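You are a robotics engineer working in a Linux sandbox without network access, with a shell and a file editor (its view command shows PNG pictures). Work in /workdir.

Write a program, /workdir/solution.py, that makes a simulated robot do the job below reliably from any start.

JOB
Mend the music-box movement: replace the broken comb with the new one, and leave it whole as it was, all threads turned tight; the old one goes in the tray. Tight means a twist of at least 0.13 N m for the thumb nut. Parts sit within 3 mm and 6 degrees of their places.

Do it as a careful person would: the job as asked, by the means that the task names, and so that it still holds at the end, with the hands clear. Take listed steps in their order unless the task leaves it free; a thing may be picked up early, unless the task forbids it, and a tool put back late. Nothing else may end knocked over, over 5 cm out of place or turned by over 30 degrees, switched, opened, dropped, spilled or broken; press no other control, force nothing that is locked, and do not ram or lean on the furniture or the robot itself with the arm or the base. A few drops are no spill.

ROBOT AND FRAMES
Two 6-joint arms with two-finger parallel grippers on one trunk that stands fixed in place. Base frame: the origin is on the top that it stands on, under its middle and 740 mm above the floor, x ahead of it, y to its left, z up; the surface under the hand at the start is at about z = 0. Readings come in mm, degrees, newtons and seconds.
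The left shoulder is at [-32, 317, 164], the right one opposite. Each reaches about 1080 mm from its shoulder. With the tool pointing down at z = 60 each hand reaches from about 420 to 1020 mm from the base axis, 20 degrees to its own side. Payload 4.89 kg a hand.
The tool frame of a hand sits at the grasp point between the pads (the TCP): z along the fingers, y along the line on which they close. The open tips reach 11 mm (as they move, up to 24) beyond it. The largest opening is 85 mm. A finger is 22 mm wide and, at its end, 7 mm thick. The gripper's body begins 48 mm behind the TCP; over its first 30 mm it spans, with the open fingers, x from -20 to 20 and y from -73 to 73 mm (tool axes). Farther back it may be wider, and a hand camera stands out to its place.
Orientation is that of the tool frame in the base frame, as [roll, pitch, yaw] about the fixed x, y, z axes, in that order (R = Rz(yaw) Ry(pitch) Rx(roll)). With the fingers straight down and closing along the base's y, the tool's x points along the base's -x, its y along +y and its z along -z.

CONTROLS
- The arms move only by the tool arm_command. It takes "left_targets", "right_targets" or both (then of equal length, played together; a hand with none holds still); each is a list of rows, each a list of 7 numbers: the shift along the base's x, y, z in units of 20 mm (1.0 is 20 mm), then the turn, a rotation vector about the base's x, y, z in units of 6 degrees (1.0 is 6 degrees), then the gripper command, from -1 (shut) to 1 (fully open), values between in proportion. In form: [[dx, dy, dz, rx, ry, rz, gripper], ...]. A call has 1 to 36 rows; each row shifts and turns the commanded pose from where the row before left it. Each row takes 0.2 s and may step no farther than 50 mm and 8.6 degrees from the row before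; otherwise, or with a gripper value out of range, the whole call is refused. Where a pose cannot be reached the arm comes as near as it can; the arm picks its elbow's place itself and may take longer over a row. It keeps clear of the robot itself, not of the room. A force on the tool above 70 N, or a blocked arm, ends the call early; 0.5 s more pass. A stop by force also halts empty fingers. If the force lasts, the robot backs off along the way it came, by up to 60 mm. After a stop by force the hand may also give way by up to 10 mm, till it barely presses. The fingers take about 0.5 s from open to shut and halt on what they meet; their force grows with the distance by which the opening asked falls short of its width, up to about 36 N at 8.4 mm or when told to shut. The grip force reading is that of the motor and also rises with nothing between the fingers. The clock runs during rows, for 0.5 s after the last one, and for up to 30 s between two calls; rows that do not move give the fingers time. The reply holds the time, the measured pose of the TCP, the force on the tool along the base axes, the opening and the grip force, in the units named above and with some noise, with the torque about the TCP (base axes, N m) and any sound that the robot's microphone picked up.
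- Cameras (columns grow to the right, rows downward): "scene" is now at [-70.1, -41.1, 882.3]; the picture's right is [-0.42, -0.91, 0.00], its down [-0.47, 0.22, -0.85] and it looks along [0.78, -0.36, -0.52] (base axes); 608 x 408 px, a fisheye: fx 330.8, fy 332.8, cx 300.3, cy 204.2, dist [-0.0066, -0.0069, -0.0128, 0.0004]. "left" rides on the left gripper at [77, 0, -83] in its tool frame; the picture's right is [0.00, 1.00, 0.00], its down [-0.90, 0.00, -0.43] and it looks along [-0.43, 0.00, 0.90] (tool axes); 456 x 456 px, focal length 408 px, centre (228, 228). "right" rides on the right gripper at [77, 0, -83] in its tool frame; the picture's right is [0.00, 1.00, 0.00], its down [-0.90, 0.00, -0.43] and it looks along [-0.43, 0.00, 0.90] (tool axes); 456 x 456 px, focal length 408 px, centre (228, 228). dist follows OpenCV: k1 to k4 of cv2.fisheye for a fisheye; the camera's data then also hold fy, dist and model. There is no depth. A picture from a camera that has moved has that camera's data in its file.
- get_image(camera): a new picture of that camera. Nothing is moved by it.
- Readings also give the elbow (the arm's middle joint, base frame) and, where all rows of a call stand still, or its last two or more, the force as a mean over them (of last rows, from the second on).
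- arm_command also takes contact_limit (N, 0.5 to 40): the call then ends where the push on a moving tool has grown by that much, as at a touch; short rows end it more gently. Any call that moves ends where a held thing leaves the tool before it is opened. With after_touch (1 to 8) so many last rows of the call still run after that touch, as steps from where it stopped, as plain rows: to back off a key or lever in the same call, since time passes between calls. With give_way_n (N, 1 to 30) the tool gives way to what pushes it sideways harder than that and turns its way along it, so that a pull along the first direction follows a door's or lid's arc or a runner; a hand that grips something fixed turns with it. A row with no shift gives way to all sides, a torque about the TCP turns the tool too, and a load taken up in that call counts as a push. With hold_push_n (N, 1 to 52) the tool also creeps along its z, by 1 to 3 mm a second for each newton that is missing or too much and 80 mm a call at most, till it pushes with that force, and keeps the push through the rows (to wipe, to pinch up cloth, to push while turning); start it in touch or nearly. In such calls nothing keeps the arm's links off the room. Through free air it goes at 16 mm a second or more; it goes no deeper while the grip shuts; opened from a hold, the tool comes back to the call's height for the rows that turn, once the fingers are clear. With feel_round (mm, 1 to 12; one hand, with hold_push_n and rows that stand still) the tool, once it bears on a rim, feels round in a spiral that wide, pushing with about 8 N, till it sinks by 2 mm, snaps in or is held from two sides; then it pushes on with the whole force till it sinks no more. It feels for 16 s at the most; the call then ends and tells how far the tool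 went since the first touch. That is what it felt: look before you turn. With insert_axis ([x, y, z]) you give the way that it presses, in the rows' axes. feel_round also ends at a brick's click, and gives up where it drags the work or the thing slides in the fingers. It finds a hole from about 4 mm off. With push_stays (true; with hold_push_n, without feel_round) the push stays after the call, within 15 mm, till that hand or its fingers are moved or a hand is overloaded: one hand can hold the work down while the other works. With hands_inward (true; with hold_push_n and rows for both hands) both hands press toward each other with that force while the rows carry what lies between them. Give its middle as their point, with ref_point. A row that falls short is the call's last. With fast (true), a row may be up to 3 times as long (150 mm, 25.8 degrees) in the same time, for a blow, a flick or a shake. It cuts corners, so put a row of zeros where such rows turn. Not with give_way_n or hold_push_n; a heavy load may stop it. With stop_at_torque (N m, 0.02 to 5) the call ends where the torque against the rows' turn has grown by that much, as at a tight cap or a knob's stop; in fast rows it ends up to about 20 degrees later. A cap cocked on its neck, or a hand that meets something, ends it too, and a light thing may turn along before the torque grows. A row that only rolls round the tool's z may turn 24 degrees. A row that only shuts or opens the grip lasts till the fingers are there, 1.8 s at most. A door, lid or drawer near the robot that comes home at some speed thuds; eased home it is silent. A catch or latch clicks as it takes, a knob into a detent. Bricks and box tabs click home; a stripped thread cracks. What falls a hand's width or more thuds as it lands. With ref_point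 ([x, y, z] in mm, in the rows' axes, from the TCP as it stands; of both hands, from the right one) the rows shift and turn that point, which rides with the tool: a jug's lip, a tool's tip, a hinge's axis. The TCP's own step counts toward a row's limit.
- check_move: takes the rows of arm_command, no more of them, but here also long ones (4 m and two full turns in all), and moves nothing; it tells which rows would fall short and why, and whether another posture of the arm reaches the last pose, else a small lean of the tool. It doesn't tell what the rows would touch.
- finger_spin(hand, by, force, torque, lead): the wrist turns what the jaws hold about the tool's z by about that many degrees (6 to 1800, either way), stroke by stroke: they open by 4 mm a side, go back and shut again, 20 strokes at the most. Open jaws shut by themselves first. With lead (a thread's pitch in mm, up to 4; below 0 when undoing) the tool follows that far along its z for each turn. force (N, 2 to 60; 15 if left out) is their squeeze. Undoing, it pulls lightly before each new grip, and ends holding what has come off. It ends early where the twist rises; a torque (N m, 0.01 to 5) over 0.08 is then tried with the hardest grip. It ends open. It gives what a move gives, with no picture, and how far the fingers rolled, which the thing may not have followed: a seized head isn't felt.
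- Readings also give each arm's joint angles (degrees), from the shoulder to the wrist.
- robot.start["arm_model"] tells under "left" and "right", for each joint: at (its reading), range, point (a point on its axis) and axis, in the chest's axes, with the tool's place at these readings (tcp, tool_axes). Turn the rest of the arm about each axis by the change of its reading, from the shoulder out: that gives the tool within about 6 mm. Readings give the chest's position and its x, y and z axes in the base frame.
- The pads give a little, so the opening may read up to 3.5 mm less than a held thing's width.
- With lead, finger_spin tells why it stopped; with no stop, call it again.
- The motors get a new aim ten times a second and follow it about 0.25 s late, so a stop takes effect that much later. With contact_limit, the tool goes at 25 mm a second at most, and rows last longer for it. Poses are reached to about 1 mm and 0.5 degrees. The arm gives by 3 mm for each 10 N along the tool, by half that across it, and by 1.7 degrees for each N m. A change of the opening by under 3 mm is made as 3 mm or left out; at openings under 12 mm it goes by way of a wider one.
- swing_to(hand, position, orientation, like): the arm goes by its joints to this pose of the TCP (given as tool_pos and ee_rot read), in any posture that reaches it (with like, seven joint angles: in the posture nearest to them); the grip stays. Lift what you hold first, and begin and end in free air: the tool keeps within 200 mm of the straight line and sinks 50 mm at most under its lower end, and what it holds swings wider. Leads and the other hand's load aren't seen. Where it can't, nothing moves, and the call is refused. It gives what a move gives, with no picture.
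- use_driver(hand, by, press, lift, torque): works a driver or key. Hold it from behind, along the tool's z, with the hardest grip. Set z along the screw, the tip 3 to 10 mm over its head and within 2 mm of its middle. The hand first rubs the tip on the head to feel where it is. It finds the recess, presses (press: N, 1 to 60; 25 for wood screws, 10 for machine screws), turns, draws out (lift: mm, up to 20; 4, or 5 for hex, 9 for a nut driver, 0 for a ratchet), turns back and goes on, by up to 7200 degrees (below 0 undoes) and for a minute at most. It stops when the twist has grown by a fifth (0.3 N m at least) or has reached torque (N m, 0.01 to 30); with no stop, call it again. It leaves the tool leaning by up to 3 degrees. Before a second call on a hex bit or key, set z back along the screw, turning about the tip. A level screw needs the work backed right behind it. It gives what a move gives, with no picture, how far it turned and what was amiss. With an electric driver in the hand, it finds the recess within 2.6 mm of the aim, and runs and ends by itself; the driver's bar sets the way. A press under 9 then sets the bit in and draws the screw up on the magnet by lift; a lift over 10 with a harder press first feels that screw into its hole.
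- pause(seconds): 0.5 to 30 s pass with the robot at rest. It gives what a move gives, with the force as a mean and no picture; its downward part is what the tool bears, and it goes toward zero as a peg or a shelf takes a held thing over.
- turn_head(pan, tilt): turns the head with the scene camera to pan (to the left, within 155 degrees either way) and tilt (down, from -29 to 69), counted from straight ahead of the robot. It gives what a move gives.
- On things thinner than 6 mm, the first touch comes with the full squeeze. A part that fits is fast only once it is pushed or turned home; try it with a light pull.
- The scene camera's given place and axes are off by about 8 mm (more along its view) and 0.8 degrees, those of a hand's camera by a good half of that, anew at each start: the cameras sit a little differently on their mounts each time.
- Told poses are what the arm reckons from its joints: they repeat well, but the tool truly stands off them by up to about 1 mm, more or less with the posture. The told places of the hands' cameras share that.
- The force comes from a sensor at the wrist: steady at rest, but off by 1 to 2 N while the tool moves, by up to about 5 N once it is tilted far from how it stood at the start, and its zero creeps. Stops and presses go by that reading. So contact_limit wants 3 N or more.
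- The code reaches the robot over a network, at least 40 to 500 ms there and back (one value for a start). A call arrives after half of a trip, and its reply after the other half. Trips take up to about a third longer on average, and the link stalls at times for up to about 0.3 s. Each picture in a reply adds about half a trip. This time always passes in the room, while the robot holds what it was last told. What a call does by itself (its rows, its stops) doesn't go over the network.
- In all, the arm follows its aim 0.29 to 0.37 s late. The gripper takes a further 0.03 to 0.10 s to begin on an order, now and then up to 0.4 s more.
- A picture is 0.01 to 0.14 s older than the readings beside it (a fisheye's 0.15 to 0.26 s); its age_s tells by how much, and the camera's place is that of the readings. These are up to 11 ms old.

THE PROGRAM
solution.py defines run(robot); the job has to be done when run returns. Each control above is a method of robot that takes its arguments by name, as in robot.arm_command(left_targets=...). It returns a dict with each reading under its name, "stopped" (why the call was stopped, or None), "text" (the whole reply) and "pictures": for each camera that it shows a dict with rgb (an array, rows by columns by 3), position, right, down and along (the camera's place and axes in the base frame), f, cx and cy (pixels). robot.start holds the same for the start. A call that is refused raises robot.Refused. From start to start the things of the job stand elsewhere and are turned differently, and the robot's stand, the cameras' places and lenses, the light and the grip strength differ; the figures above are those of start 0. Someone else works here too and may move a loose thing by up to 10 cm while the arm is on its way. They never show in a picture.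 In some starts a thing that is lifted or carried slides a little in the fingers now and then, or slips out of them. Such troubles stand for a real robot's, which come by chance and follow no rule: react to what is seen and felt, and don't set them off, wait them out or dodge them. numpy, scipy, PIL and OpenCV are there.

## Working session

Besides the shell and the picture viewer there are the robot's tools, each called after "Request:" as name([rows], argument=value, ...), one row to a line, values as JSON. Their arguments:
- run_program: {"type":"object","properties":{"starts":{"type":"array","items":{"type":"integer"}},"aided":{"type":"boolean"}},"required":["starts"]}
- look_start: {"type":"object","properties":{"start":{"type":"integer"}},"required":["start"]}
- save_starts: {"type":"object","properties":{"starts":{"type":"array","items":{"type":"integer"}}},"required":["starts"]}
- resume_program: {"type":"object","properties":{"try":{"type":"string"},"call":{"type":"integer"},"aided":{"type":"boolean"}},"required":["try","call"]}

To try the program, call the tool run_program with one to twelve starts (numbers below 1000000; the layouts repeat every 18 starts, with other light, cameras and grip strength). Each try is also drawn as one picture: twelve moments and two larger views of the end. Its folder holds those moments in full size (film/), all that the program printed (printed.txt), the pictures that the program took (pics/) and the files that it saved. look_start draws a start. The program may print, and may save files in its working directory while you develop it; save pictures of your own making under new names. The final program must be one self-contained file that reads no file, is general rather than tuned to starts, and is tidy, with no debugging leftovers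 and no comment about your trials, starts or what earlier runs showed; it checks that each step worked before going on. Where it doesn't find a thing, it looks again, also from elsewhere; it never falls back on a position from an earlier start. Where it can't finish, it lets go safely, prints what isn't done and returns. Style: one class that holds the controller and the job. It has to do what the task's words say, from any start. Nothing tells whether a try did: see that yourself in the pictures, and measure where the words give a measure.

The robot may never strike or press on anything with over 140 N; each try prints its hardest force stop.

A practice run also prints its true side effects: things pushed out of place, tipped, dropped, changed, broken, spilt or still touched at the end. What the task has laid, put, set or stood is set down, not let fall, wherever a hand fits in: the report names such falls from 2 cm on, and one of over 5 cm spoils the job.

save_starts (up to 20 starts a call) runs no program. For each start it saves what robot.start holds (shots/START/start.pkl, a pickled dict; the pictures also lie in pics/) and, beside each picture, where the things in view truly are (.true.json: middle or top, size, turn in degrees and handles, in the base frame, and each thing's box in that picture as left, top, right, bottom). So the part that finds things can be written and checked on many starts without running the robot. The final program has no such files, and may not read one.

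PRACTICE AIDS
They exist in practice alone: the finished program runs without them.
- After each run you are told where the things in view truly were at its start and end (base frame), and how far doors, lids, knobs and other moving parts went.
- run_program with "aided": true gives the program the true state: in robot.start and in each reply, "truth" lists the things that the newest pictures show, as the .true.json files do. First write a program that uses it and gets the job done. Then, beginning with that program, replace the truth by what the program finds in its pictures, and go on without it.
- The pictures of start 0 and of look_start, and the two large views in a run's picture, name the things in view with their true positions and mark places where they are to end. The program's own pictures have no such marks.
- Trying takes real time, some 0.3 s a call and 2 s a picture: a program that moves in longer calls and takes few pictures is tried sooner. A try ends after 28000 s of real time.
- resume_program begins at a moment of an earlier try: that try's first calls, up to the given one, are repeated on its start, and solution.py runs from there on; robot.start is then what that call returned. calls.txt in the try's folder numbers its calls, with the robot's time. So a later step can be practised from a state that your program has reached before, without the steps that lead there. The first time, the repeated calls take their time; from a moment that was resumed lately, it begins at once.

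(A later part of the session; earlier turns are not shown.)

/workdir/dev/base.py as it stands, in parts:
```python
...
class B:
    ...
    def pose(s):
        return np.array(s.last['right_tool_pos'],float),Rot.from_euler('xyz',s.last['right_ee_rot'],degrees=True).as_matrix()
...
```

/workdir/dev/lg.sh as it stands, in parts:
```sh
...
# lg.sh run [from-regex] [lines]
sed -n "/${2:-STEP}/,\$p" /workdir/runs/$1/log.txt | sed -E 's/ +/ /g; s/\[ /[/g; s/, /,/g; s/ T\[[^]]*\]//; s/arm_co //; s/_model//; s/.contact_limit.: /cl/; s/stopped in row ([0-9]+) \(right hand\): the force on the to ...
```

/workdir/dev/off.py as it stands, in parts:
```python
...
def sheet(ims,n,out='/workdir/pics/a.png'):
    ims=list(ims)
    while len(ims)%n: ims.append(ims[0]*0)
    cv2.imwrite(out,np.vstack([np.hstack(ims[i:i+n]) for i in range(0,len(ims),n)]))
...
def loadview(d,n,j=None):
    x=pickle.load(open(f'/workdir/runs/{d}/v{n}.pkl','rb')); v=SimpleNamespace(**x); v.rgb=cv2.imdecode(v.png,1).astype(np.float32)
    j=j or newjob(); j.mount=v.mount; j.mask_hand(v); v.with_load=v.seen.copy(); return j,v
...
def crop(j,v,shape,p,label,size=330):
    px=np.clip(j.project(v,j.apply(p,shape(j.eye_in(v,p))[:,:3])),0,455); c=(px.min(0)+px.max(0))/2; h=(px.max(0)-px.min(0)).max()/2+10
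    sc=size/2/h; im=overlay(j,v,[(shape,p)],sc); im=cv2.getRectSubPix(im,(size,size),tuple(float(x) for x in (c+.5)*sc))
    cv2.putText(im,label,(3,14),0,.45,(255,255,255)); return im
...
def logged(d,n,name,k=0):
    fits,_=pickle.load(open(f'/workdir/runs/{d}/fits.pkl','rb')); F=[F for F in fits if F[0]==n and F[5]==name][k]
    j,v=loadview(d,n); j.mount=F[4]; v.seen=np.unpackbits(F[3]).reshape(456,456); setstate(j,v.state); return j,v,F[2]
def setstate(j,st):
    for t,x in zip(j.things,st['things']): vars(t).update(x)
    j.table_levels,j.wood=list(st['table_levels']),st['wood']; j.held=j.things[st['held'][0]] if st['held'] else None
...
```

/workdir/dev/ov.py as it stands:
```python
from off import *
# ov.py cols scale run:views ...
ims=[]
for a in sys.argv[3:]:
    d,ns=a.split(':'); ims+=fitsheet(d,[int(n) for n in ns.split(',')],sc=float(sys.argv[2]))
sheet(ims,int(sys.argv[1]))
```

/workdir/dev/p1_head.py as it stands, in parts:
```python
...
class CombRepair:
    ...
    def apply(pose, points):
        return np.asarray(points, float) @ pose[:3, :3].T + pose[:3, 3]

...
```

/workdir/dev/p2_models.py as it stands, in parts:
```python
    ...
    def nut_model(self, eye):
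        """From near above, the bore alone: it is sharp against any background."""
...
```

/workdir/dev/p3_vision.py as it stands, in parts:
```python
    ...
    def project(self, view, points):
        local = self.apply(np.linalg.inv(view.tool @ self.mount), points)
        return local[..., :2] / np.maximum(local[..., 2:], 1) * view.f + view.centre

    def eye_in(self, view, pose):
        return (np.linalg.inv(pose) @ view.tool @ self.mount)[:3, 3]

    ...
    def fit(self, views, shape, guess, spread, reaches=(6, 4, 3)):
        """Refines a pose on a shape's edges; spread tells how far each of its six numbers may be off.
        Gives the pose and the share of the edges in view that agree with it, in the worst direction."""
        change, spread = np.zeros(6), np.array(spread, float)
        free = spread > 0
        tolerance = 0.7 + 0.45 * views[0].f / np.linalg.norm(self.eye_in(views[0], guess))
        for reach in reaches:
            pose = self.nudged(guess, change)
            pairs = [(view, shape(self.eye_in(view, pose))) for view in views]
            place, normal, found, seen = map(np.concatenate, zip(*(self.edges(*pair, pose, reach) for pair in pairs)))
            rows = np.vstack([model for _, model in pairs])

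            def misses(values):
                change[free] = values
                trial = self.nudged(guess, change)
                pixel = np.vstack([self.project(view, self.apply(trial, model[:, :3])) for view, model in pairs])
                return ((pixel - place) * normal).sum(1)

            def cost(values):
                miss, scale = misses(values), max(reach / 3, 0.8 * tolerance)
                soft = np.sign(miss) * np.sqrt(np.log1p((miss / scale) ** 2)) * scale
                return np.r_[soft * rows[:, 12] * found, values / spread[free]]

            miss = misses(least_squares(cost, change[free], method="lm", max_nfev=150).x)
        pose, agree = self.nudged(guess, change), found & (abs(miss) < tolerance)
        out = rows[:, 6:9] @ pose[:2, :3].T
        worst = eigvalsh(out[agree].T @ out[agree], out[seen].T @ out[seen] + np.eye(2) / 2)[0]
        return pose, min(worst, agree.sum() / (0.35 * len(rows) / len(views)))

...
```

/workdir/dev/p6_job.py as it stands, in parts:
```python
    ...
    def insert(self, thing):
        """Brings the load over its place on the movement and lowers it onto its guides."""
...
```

```bash
cd /workdir/dev && for a in "2 STEP.2" "16 STEP.3" "3 STEP.4" "21 STEP.5"; do set -- $a; echo == $1; sed -n "/$2/,\$p" ../runs/014_start$1/log.txt | grep -A14 -m1 "TROUBLE.*slipped" | grep "match\|fit\|view" | sed -E 's/ +/ /g' | cut -c1-130; done; python3 ov.py 4 1.0 014_start2:16,18 014_start16:20,22 014_start11:18,19 014_start3:38,40 014_start21:40,43 014_start15:35,39
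```

```text
== 2
 view 14 at [ 390.5 -457.4 290.5 0.01]
 view 15 at [ 490. -457.3 289.4 0.06]
 match [14, 15] thumb nut True best 0.75 (1s) [ 408.31 -489.86 39.86 -10.32] tilt 0
 view 16 at [ 373.7 -489.6 167.1 -0.07]
 view 17 at [ 433.4 -490. 167.1 -0.05]
 match [16, 17] thumb nut True best 0.88 (2s) [ 410.73 -489.67 39.86 1.71] tilt 0
 view 18 at [ 410. -489.4 117.6 0.45]
 fit v18 nut_model -> [ 411.23 -489.71 39.86 1.71] q 0.95 moved [ 0.49 -0.05 0. -0. ]
== 16
 view 18 at [ 640. -366.2 289.4 0.29]
 view 19 at [ 740.2 -366. 289.8 -0.11]
 match [18, 19] thumb nut True best 0.73 (1s) [ 694.73 -384.75 23.98 -13.58] tilt 0
 view 20 at [ 659.3 -385.5 151.5 0.08]
 view 21 at [ 719.6 -384.1 150.4 0.09]
 match [20, 21] thumb nut True best 0.77 (1s) [ 695.49 -384.56 23.98 -3.14] tilt 0
 view 22 at [ 695.9 -384.9 118.6 0.09]
 fit v22 nut_model -> [ 695.54 -384.59 23.98 -3.14] q 0.82 moved [ 0.05 -0.03 0. -0. ]
== 3
 view 35 at [ 715. -361. 117.4 -3.17]
 fit v35 movement_model -> [ 736.3 -334.44 0.82 -3.67] q 0.97 moved [-0.31 -0.4 0. -0.19]
 fit v35 plate_model -> [ 736.33 -334.45 0.68 -3.66] q 0.97 moved [ 0.03 -0. -0.13 0.01]
 fit v35 shape -> [ 736.44 -334.28 0.75 -3.51] q 0.89 moved [0.12 0.18 0. 0.16]
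 fit v35 bar_model -> [ 715.05 -360.71 44.75 -3.69] q 0.04 moved [ 0.27 0.31 0. -0.18]
 view 36 at [ 619.4 -339.7 290.8 0.09]
 view 37 at [ 719.5 -339.9 289.3 0.13]
 match [36, 37] clamp bar True best 0.71 (7s) [ 697.12 -333.44 45.59 -6.3 ] tilt 4
 view 38 at [ 662.5 -334. 213.1 0.13]
== 21
 view 40 at [ 951.4 -327.8 146.9 -0.02]
 fit v40 tray_model -> [ 977.4 -325.34 0. 0.04] q 0.99 moved [-1.86 -0.32 0. 0.07]
 view 41 at [ 951.4 -327.8 146.9 -0.01]
 view 42 at [ 715. -350.8 118.6 86.23]
 fit v42 movement_model -> [ 736.65 -332.86 0.48 -3.75] q 0.99 moved [ 0.06 -0.17 0. 0.01]
 fit v42 plate_model -> [ 736.64 -332.89 0.59 -3.76] q 0.99 moved [-0. -0.03 0.11 -0. ]
 fit v42 shape -> [ 736.65 -332.82 0.51 -3.78] q 0.99 moved [ 0. 0.04 0. -0.03]
 fit v42 old_comb_model -> [ 715.02 -361.35 36.51 1.88] q 0.05 moved [ 0.3 -1.9 0. 5.67]
 view 43 at [ 640.8 -356.5 289.9 -0.29]
```

View /workdir/pics/a.png

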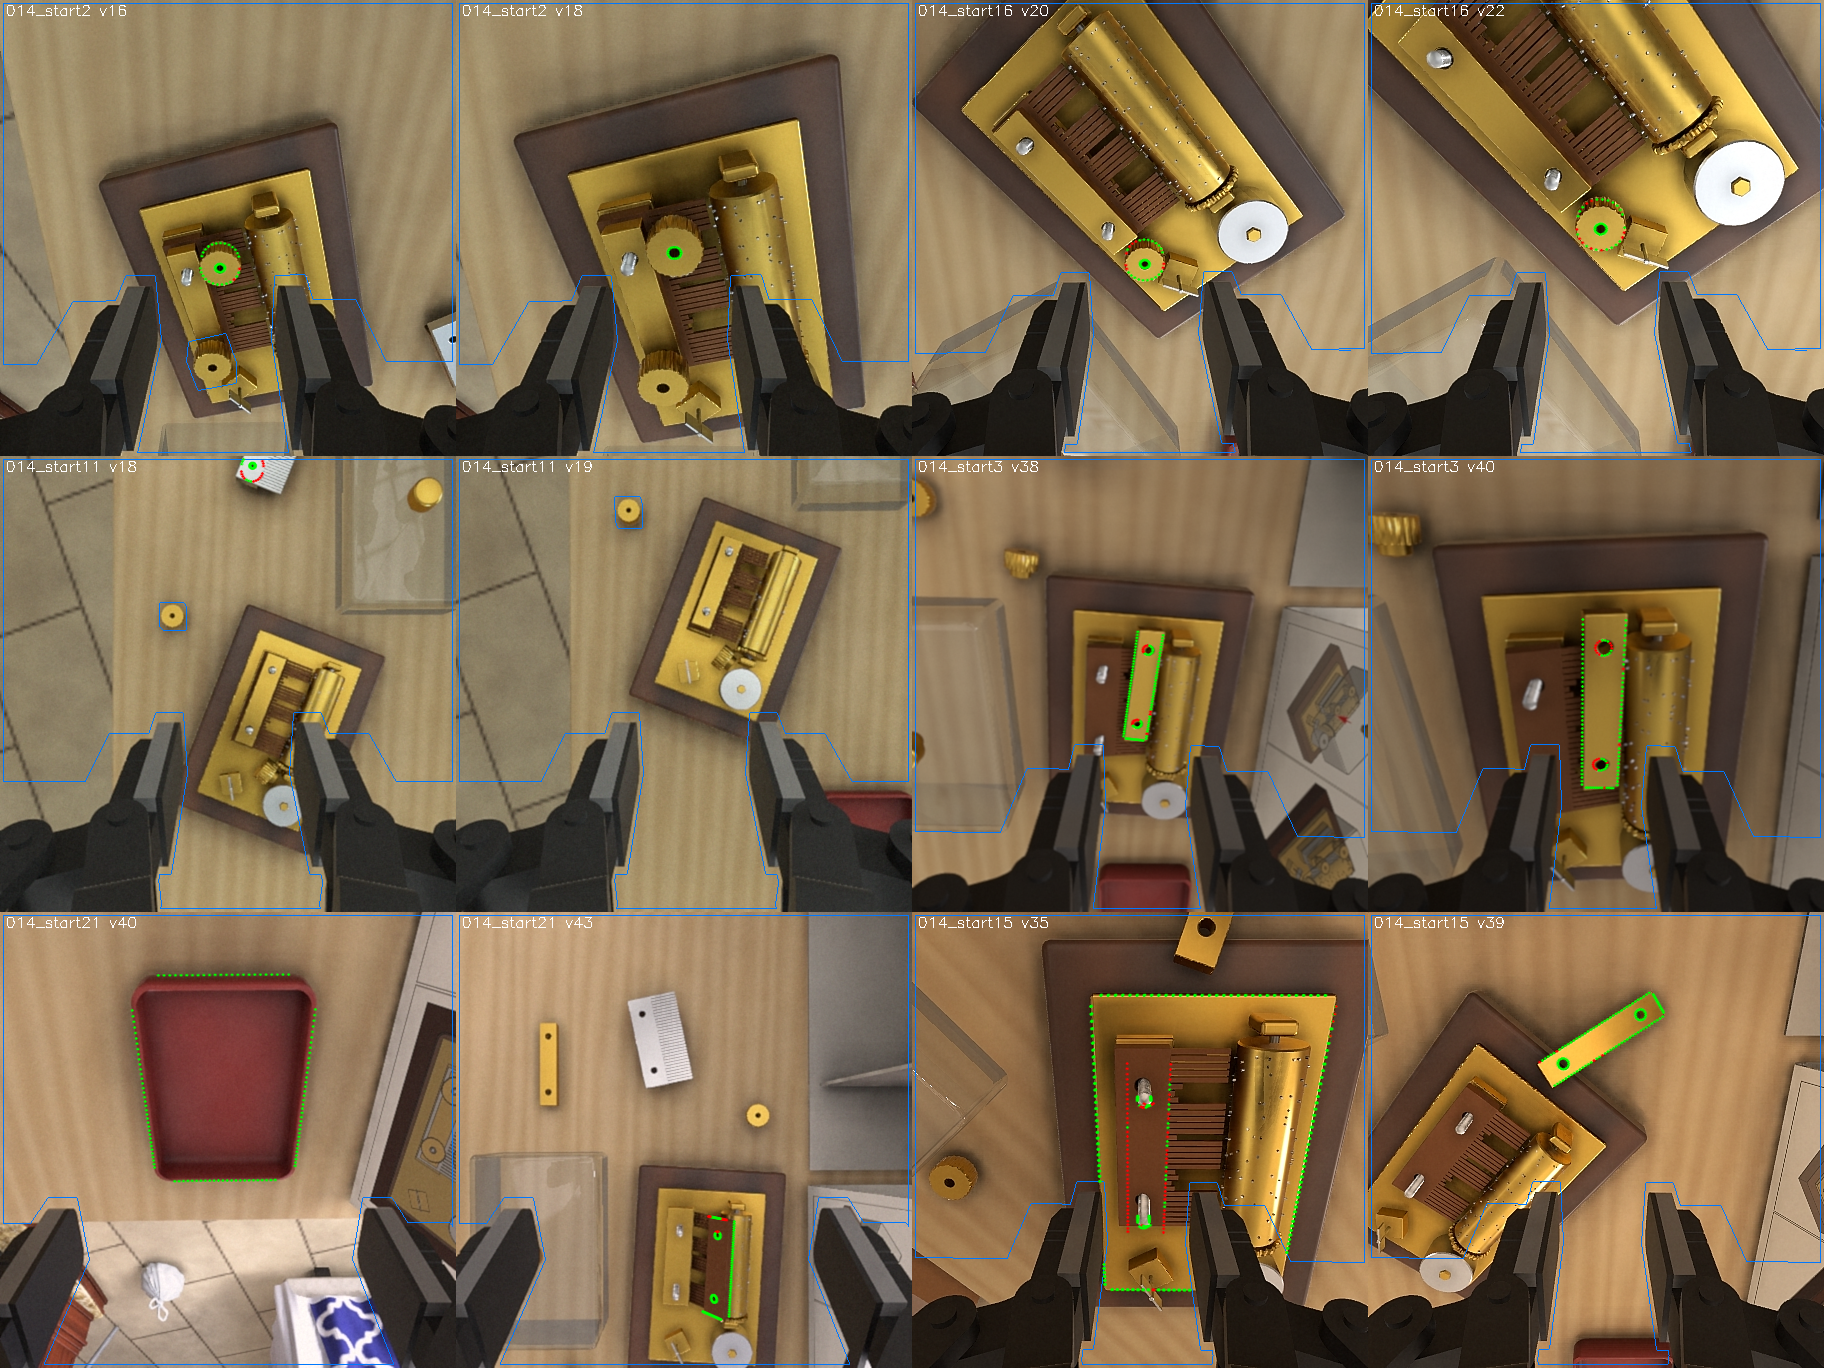

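```bash
cd /workdir/dev && F='s/ +/ /g; s/\[ /[/g; s/, /,/g; s/ T\[[^]]*\]//; s/arm_co //; s/_model//; s/stopped in row.*force.*/touch/; s/ t[0-9.]+ \[/ [/; s/.contact_limit.: /cl/'; grep -B24 -A22 -m1 "TROUBLE.*fallen" ../runs/014_start14/log.txt | sed -E "$F" | grep -v "^ view" | cut -c1-140; echo; grep -A16 -m1 "^STEP 8" ../runs/014_start15/log.txt | sed -E "$F" | grep -v "^ view" | cut -c1-140
```

```text
 match [72,73] thumb nut True best 0.75 (4s) [686.75 -456.25 10.93 -106.01] tilt 90
 #256 [683.0,-467.5,118.1] [-179.9,0.0,74.0] F[0.2,1.1,-0.7] o36.0 g0.2 
 fit v74 nut -> [686.82 -456.52 10.93 -106.4 ] q 0.83 moved [0. 0.14 0.24 -0. ]
 #258 [684.3,-467.5,55.8] [-179.8,0.0,73.5] F[0.2,0.3,-0.8] o36.0 g0.2 {cl6} 
 fit v75 nut -> [686.87 -456.67 10.93 -106.83] q 0.83 moved [0. 0.1 0.13 -0. ]
 #260 [683.7,-466.9,48.0] [179.8,0.2,73.0] F[0.2,1.0,-0.9] o36.0 g0.1 {cl6} 
 #261 [683.6,-467.2,30.0] [179.8,0.2,73.0] F[-0.2,0.3,-1.0] o36.0 g0.0 {cl4} 
 feel left 0.07
 #262 [683.6,-467.2,30.1] [-179.9,0.1,73.4] F[-0.4,1.2,-0.8] o22.0 g40.7 
 fit v76 nut -> [686.6 -456.67 10.93 -106.7 ] q 0.70 moved [-0. -0.25 0.08 -0. ]
 hold [10.97 -0.09 19.15] was [11.06 0.16 19.15] turn [-0. -0. -0.11]
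 #264 [683.8,-467.0,42.2] [-179.9,0.1,73.4] F[0.1,0.8,-1.3] o22.0 g41.1 
 spot thumb nut [400. -236. -0.07 30. ]
 #265 [683.7,-467.0,117.6] [-179.9,0.1,73.4] F[0.5,0.7,-1.7] o22.0 g41.1 
 #266 [400.4,-235.3,117.9] [-180.0,-0.3,40.0] F[0.4,0.7,-1.2] o22.0 g41.2 
 #267 [400.9,-235.4,42.5] [179.9,0.2,40.0] F[0.1,1.0,-1.6] o22.0 g41.0 {cl4} 
 #268 [400.0,-234.9,30.0] [179.9,0.2,40.0] F[-0.4,1.3,-0.9] o21.6 g41.0 {cl4} STOP touch
 feel left 7.87
 #269 [400.0,-234.9,29.9] [179.9,0.2,40.0] F[0.0,0.9,-0.6] o36.4 g0.3 
 #270 [399.7,-235.1,55.6] [179.9,0.2,40.0] F[0.5,0.9,-1.2] o36.4 g0.0 
TROUBLE RuntimeError('the thumb nut had fallen over')
STEP 8 tightening a thumb nut call 270
 #271 [399.8,-234.9,118.1] [179.8,0.1,40.0] F[0.3,0.9,-1.3] o36.4 g0.1 
 #272 [391.6,-339.3,290.5] [-180.0,-25.8,179.7] F[-0.2,1.5,1.3] o36.4 g0.2 
 #274 [489.3,-340.2,289.6] [179.8,-25.5,-179.7] F[-0.2,1.4,1.4] o36.4 g0.1 
 match [77,78] thumb nut True best 0.81 (3s) [413.7 -234.31 10.93 -141.06] tilt 90
 #276 [372.1,-238.9,130.5] [-179.9,0.1,-179.9] F[0.6,1.1,-1.2] o36.4 g0.0 
 #278 [432.5,-239.4,129.0] [-179.9,-0.1,179.7] F[0.0,1.4,-1.2] o36.4 g0.1 
 match [79,80] thumb nut True best 0.76 (3s) [412.93 -234.02 10.93 -140.43] tilt 90
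 #280 [363.3,-275.0,119.0] [179.9,25.2,-140.3] F[1.4,1.0,-3.1] o36.4 g0.1 
 fit v81 nut -> [412.75 -234.71 10.93 -140.89] q 0.84 moved [0. 0.42 0.57 -0. ]
 #282 [388.0,-255.6,51.4] [179.9,25.1,-140.8] F[0.9,1.1,-2.9] o36.4 g0.1 {cl6} 
 fit v82 nut -> [413.04 -234.68 10.93 -140.81] q -0.00 moved [0. 0.16 -0.24 0. ]
TROUBLE RuntimeError('the thumb nut is not where it was')
STEP 8 tightening a thumb nut call 283
 #284 [363.8,-275.5,117.8] [180.0,24.9,-140.7] F[1.2,0.8,-2.9] o36.4 g0.1 
 #285 [390.0,-339.7,290.1] [-179.6,-25.4,179.8] F[0.1,1.2,1.0] o36.4 g0.1 

STEP 8 tightening a thumb nut call 244
 #245 [455.4,-259.1,118.0] [-179.7,25.2,-179.2] F[-0.1,-0.9,0.7] o36.0 g0.1 
 fit v74 nut -> [518.71 -257.57 12.78 -179.79] q 0.86 moved [0. -0.29 0.32 -0. ]
 #247 [485.7,-257.8,53.0] [179.9,24.7,-179.9] F[0.1,-0.3,0.7] o36.0 g0.0 {cl6} 
 fit v75 nut -> [517.33 -257.7 12.78 -179.65] q -0.00 moved [0. 0.13 1.38 0. ]
TROUBLE RuntimeError('the thumb nut is not where it was')
STEP 8 tightening a thumb nut call 248
 #249 [454.9,-257.7,118.3] [179.9,24.7,-179.9] F[0.2,-0.9,0.8] o36.3 g0.0 
 #250 [488.8,-340.4,290.2] [179.5,-25.3,-179.9] F[0.1,0.7,1.5] o36.0 g0.0 
 #252 [589.4,-340.3,289.8] [-179.6,-25.6,179.8] F[0.2,0.4,2.5] o36.3 g0.1 
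 match [76,77] thumb nut True best 0.75 (6s) [520.47 -258.87 12.77 179.06] tilt 90
 #254 [476.7,-258.3,131.3] [179.9,0.0,-179.8] F[0.2,-0.5,1.7] o36.0 g0.0 
```

```bash
cd /workdir/dev && python3 - <<'EOF'
import sys; sys.path.insert(0,'.')
from off import *
ims=[]
for d,n in (('014_start15',74),('014_start15',75),('014_start14',81),('014_start14',82),('014_start14',75),('014_start14',76)):
    j,v,P=logged(d,n,'nut_model'); print(j.eye_in(v,P))
    big=lambda e:np.vstack([j.nut_model(e*2)[:,:]])
    ims.append(crop(j,v,big,P,f'{d[4:]} v{n}',300))
sheet(ims,6)
EOF
```

```text
[-146.7     3.78  168.84]
[-82.53   1.45 136.84]
[-154.46    0.73  171.4 ]
[-86.98  -0.07 140.19]
[-132.56    1.3   -66.63]
[-106.74    0.94  -66.93]
```

View /workdir/pics/a.png

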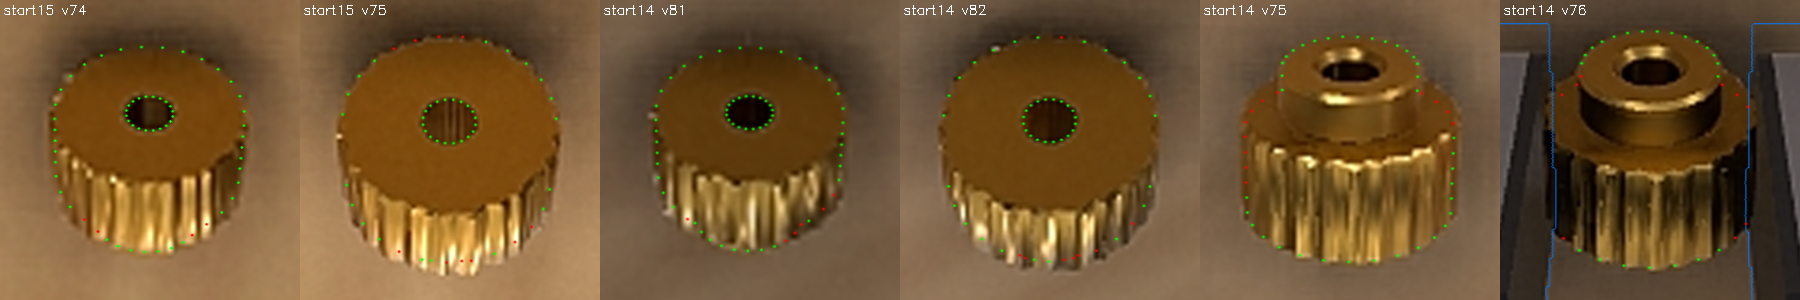

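```bash
cd /workdir/dev && python3 - <<'EOF'
s=open('p3_vision.py').read()
s=s.replace('''        out = rows[:, 6:9] @ pose[:2, :3].T
        worst = eigvalsh(out[agree].T @ out[agree], out[seen].T @ out[seen] + np.eye(2) / 2)[0]
''','''        worst = eigvalsh(normal[agree].T @ normal[agree], normal[seen].T @ normal[seen] + np.eye(2) / 2)[0]
''')
open('p3_vision.py','w').write(s)
EOF
cat > t20.py <<'EOF'
from off import *
B=[(-62,22,-43,-15,26,36),(-62,22,7,33,26,53),(-73,-67,13,27,26,46),(29,35,13,27,26,46),(22,27,4,36,26,56),(40,76,6,42,26,48),(50,66,-34,-18,26,36),(50,66,-27,-25,36,56)]
if len(sys.argv)>1: B=eval(sys.argv[1])
ims=[]
for d,n in (('013_start1',40),('013_start1',22),('014_start16',22),('013_start11',33)):
    j,v=loadview(d,n); setstate(j,v.state); P=j.fit([v],j.plate_model,j.movement.pose,(5,5,1,0,0,5),(12,7,4,3))[0]
    im=cv2.resize(v.rgb[:,:,::-1].astype(np.uint8),None,fx=2,fy=2,interpolation=cv2.INTER_CUBIC)
    for x0,x1,y0,y1,z0,z1 in B:
        for z,c in ((z0,(255,0,0)),(z1,(0,0,255))):
            px=j.project(v,j.apply(P,[(x0,y0,z),(x1,y0,z),(x1,y1,z),(x0,y1,z)]))
            cv2.polylines(im,[((px+.5)*2).astype(np.int32)],True,c,1,cv2.LINE_AA)
    ims.append(im[100:760])
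sheet(ims,2)
EOF
python3 t20.py
```

```text
(no output)
```

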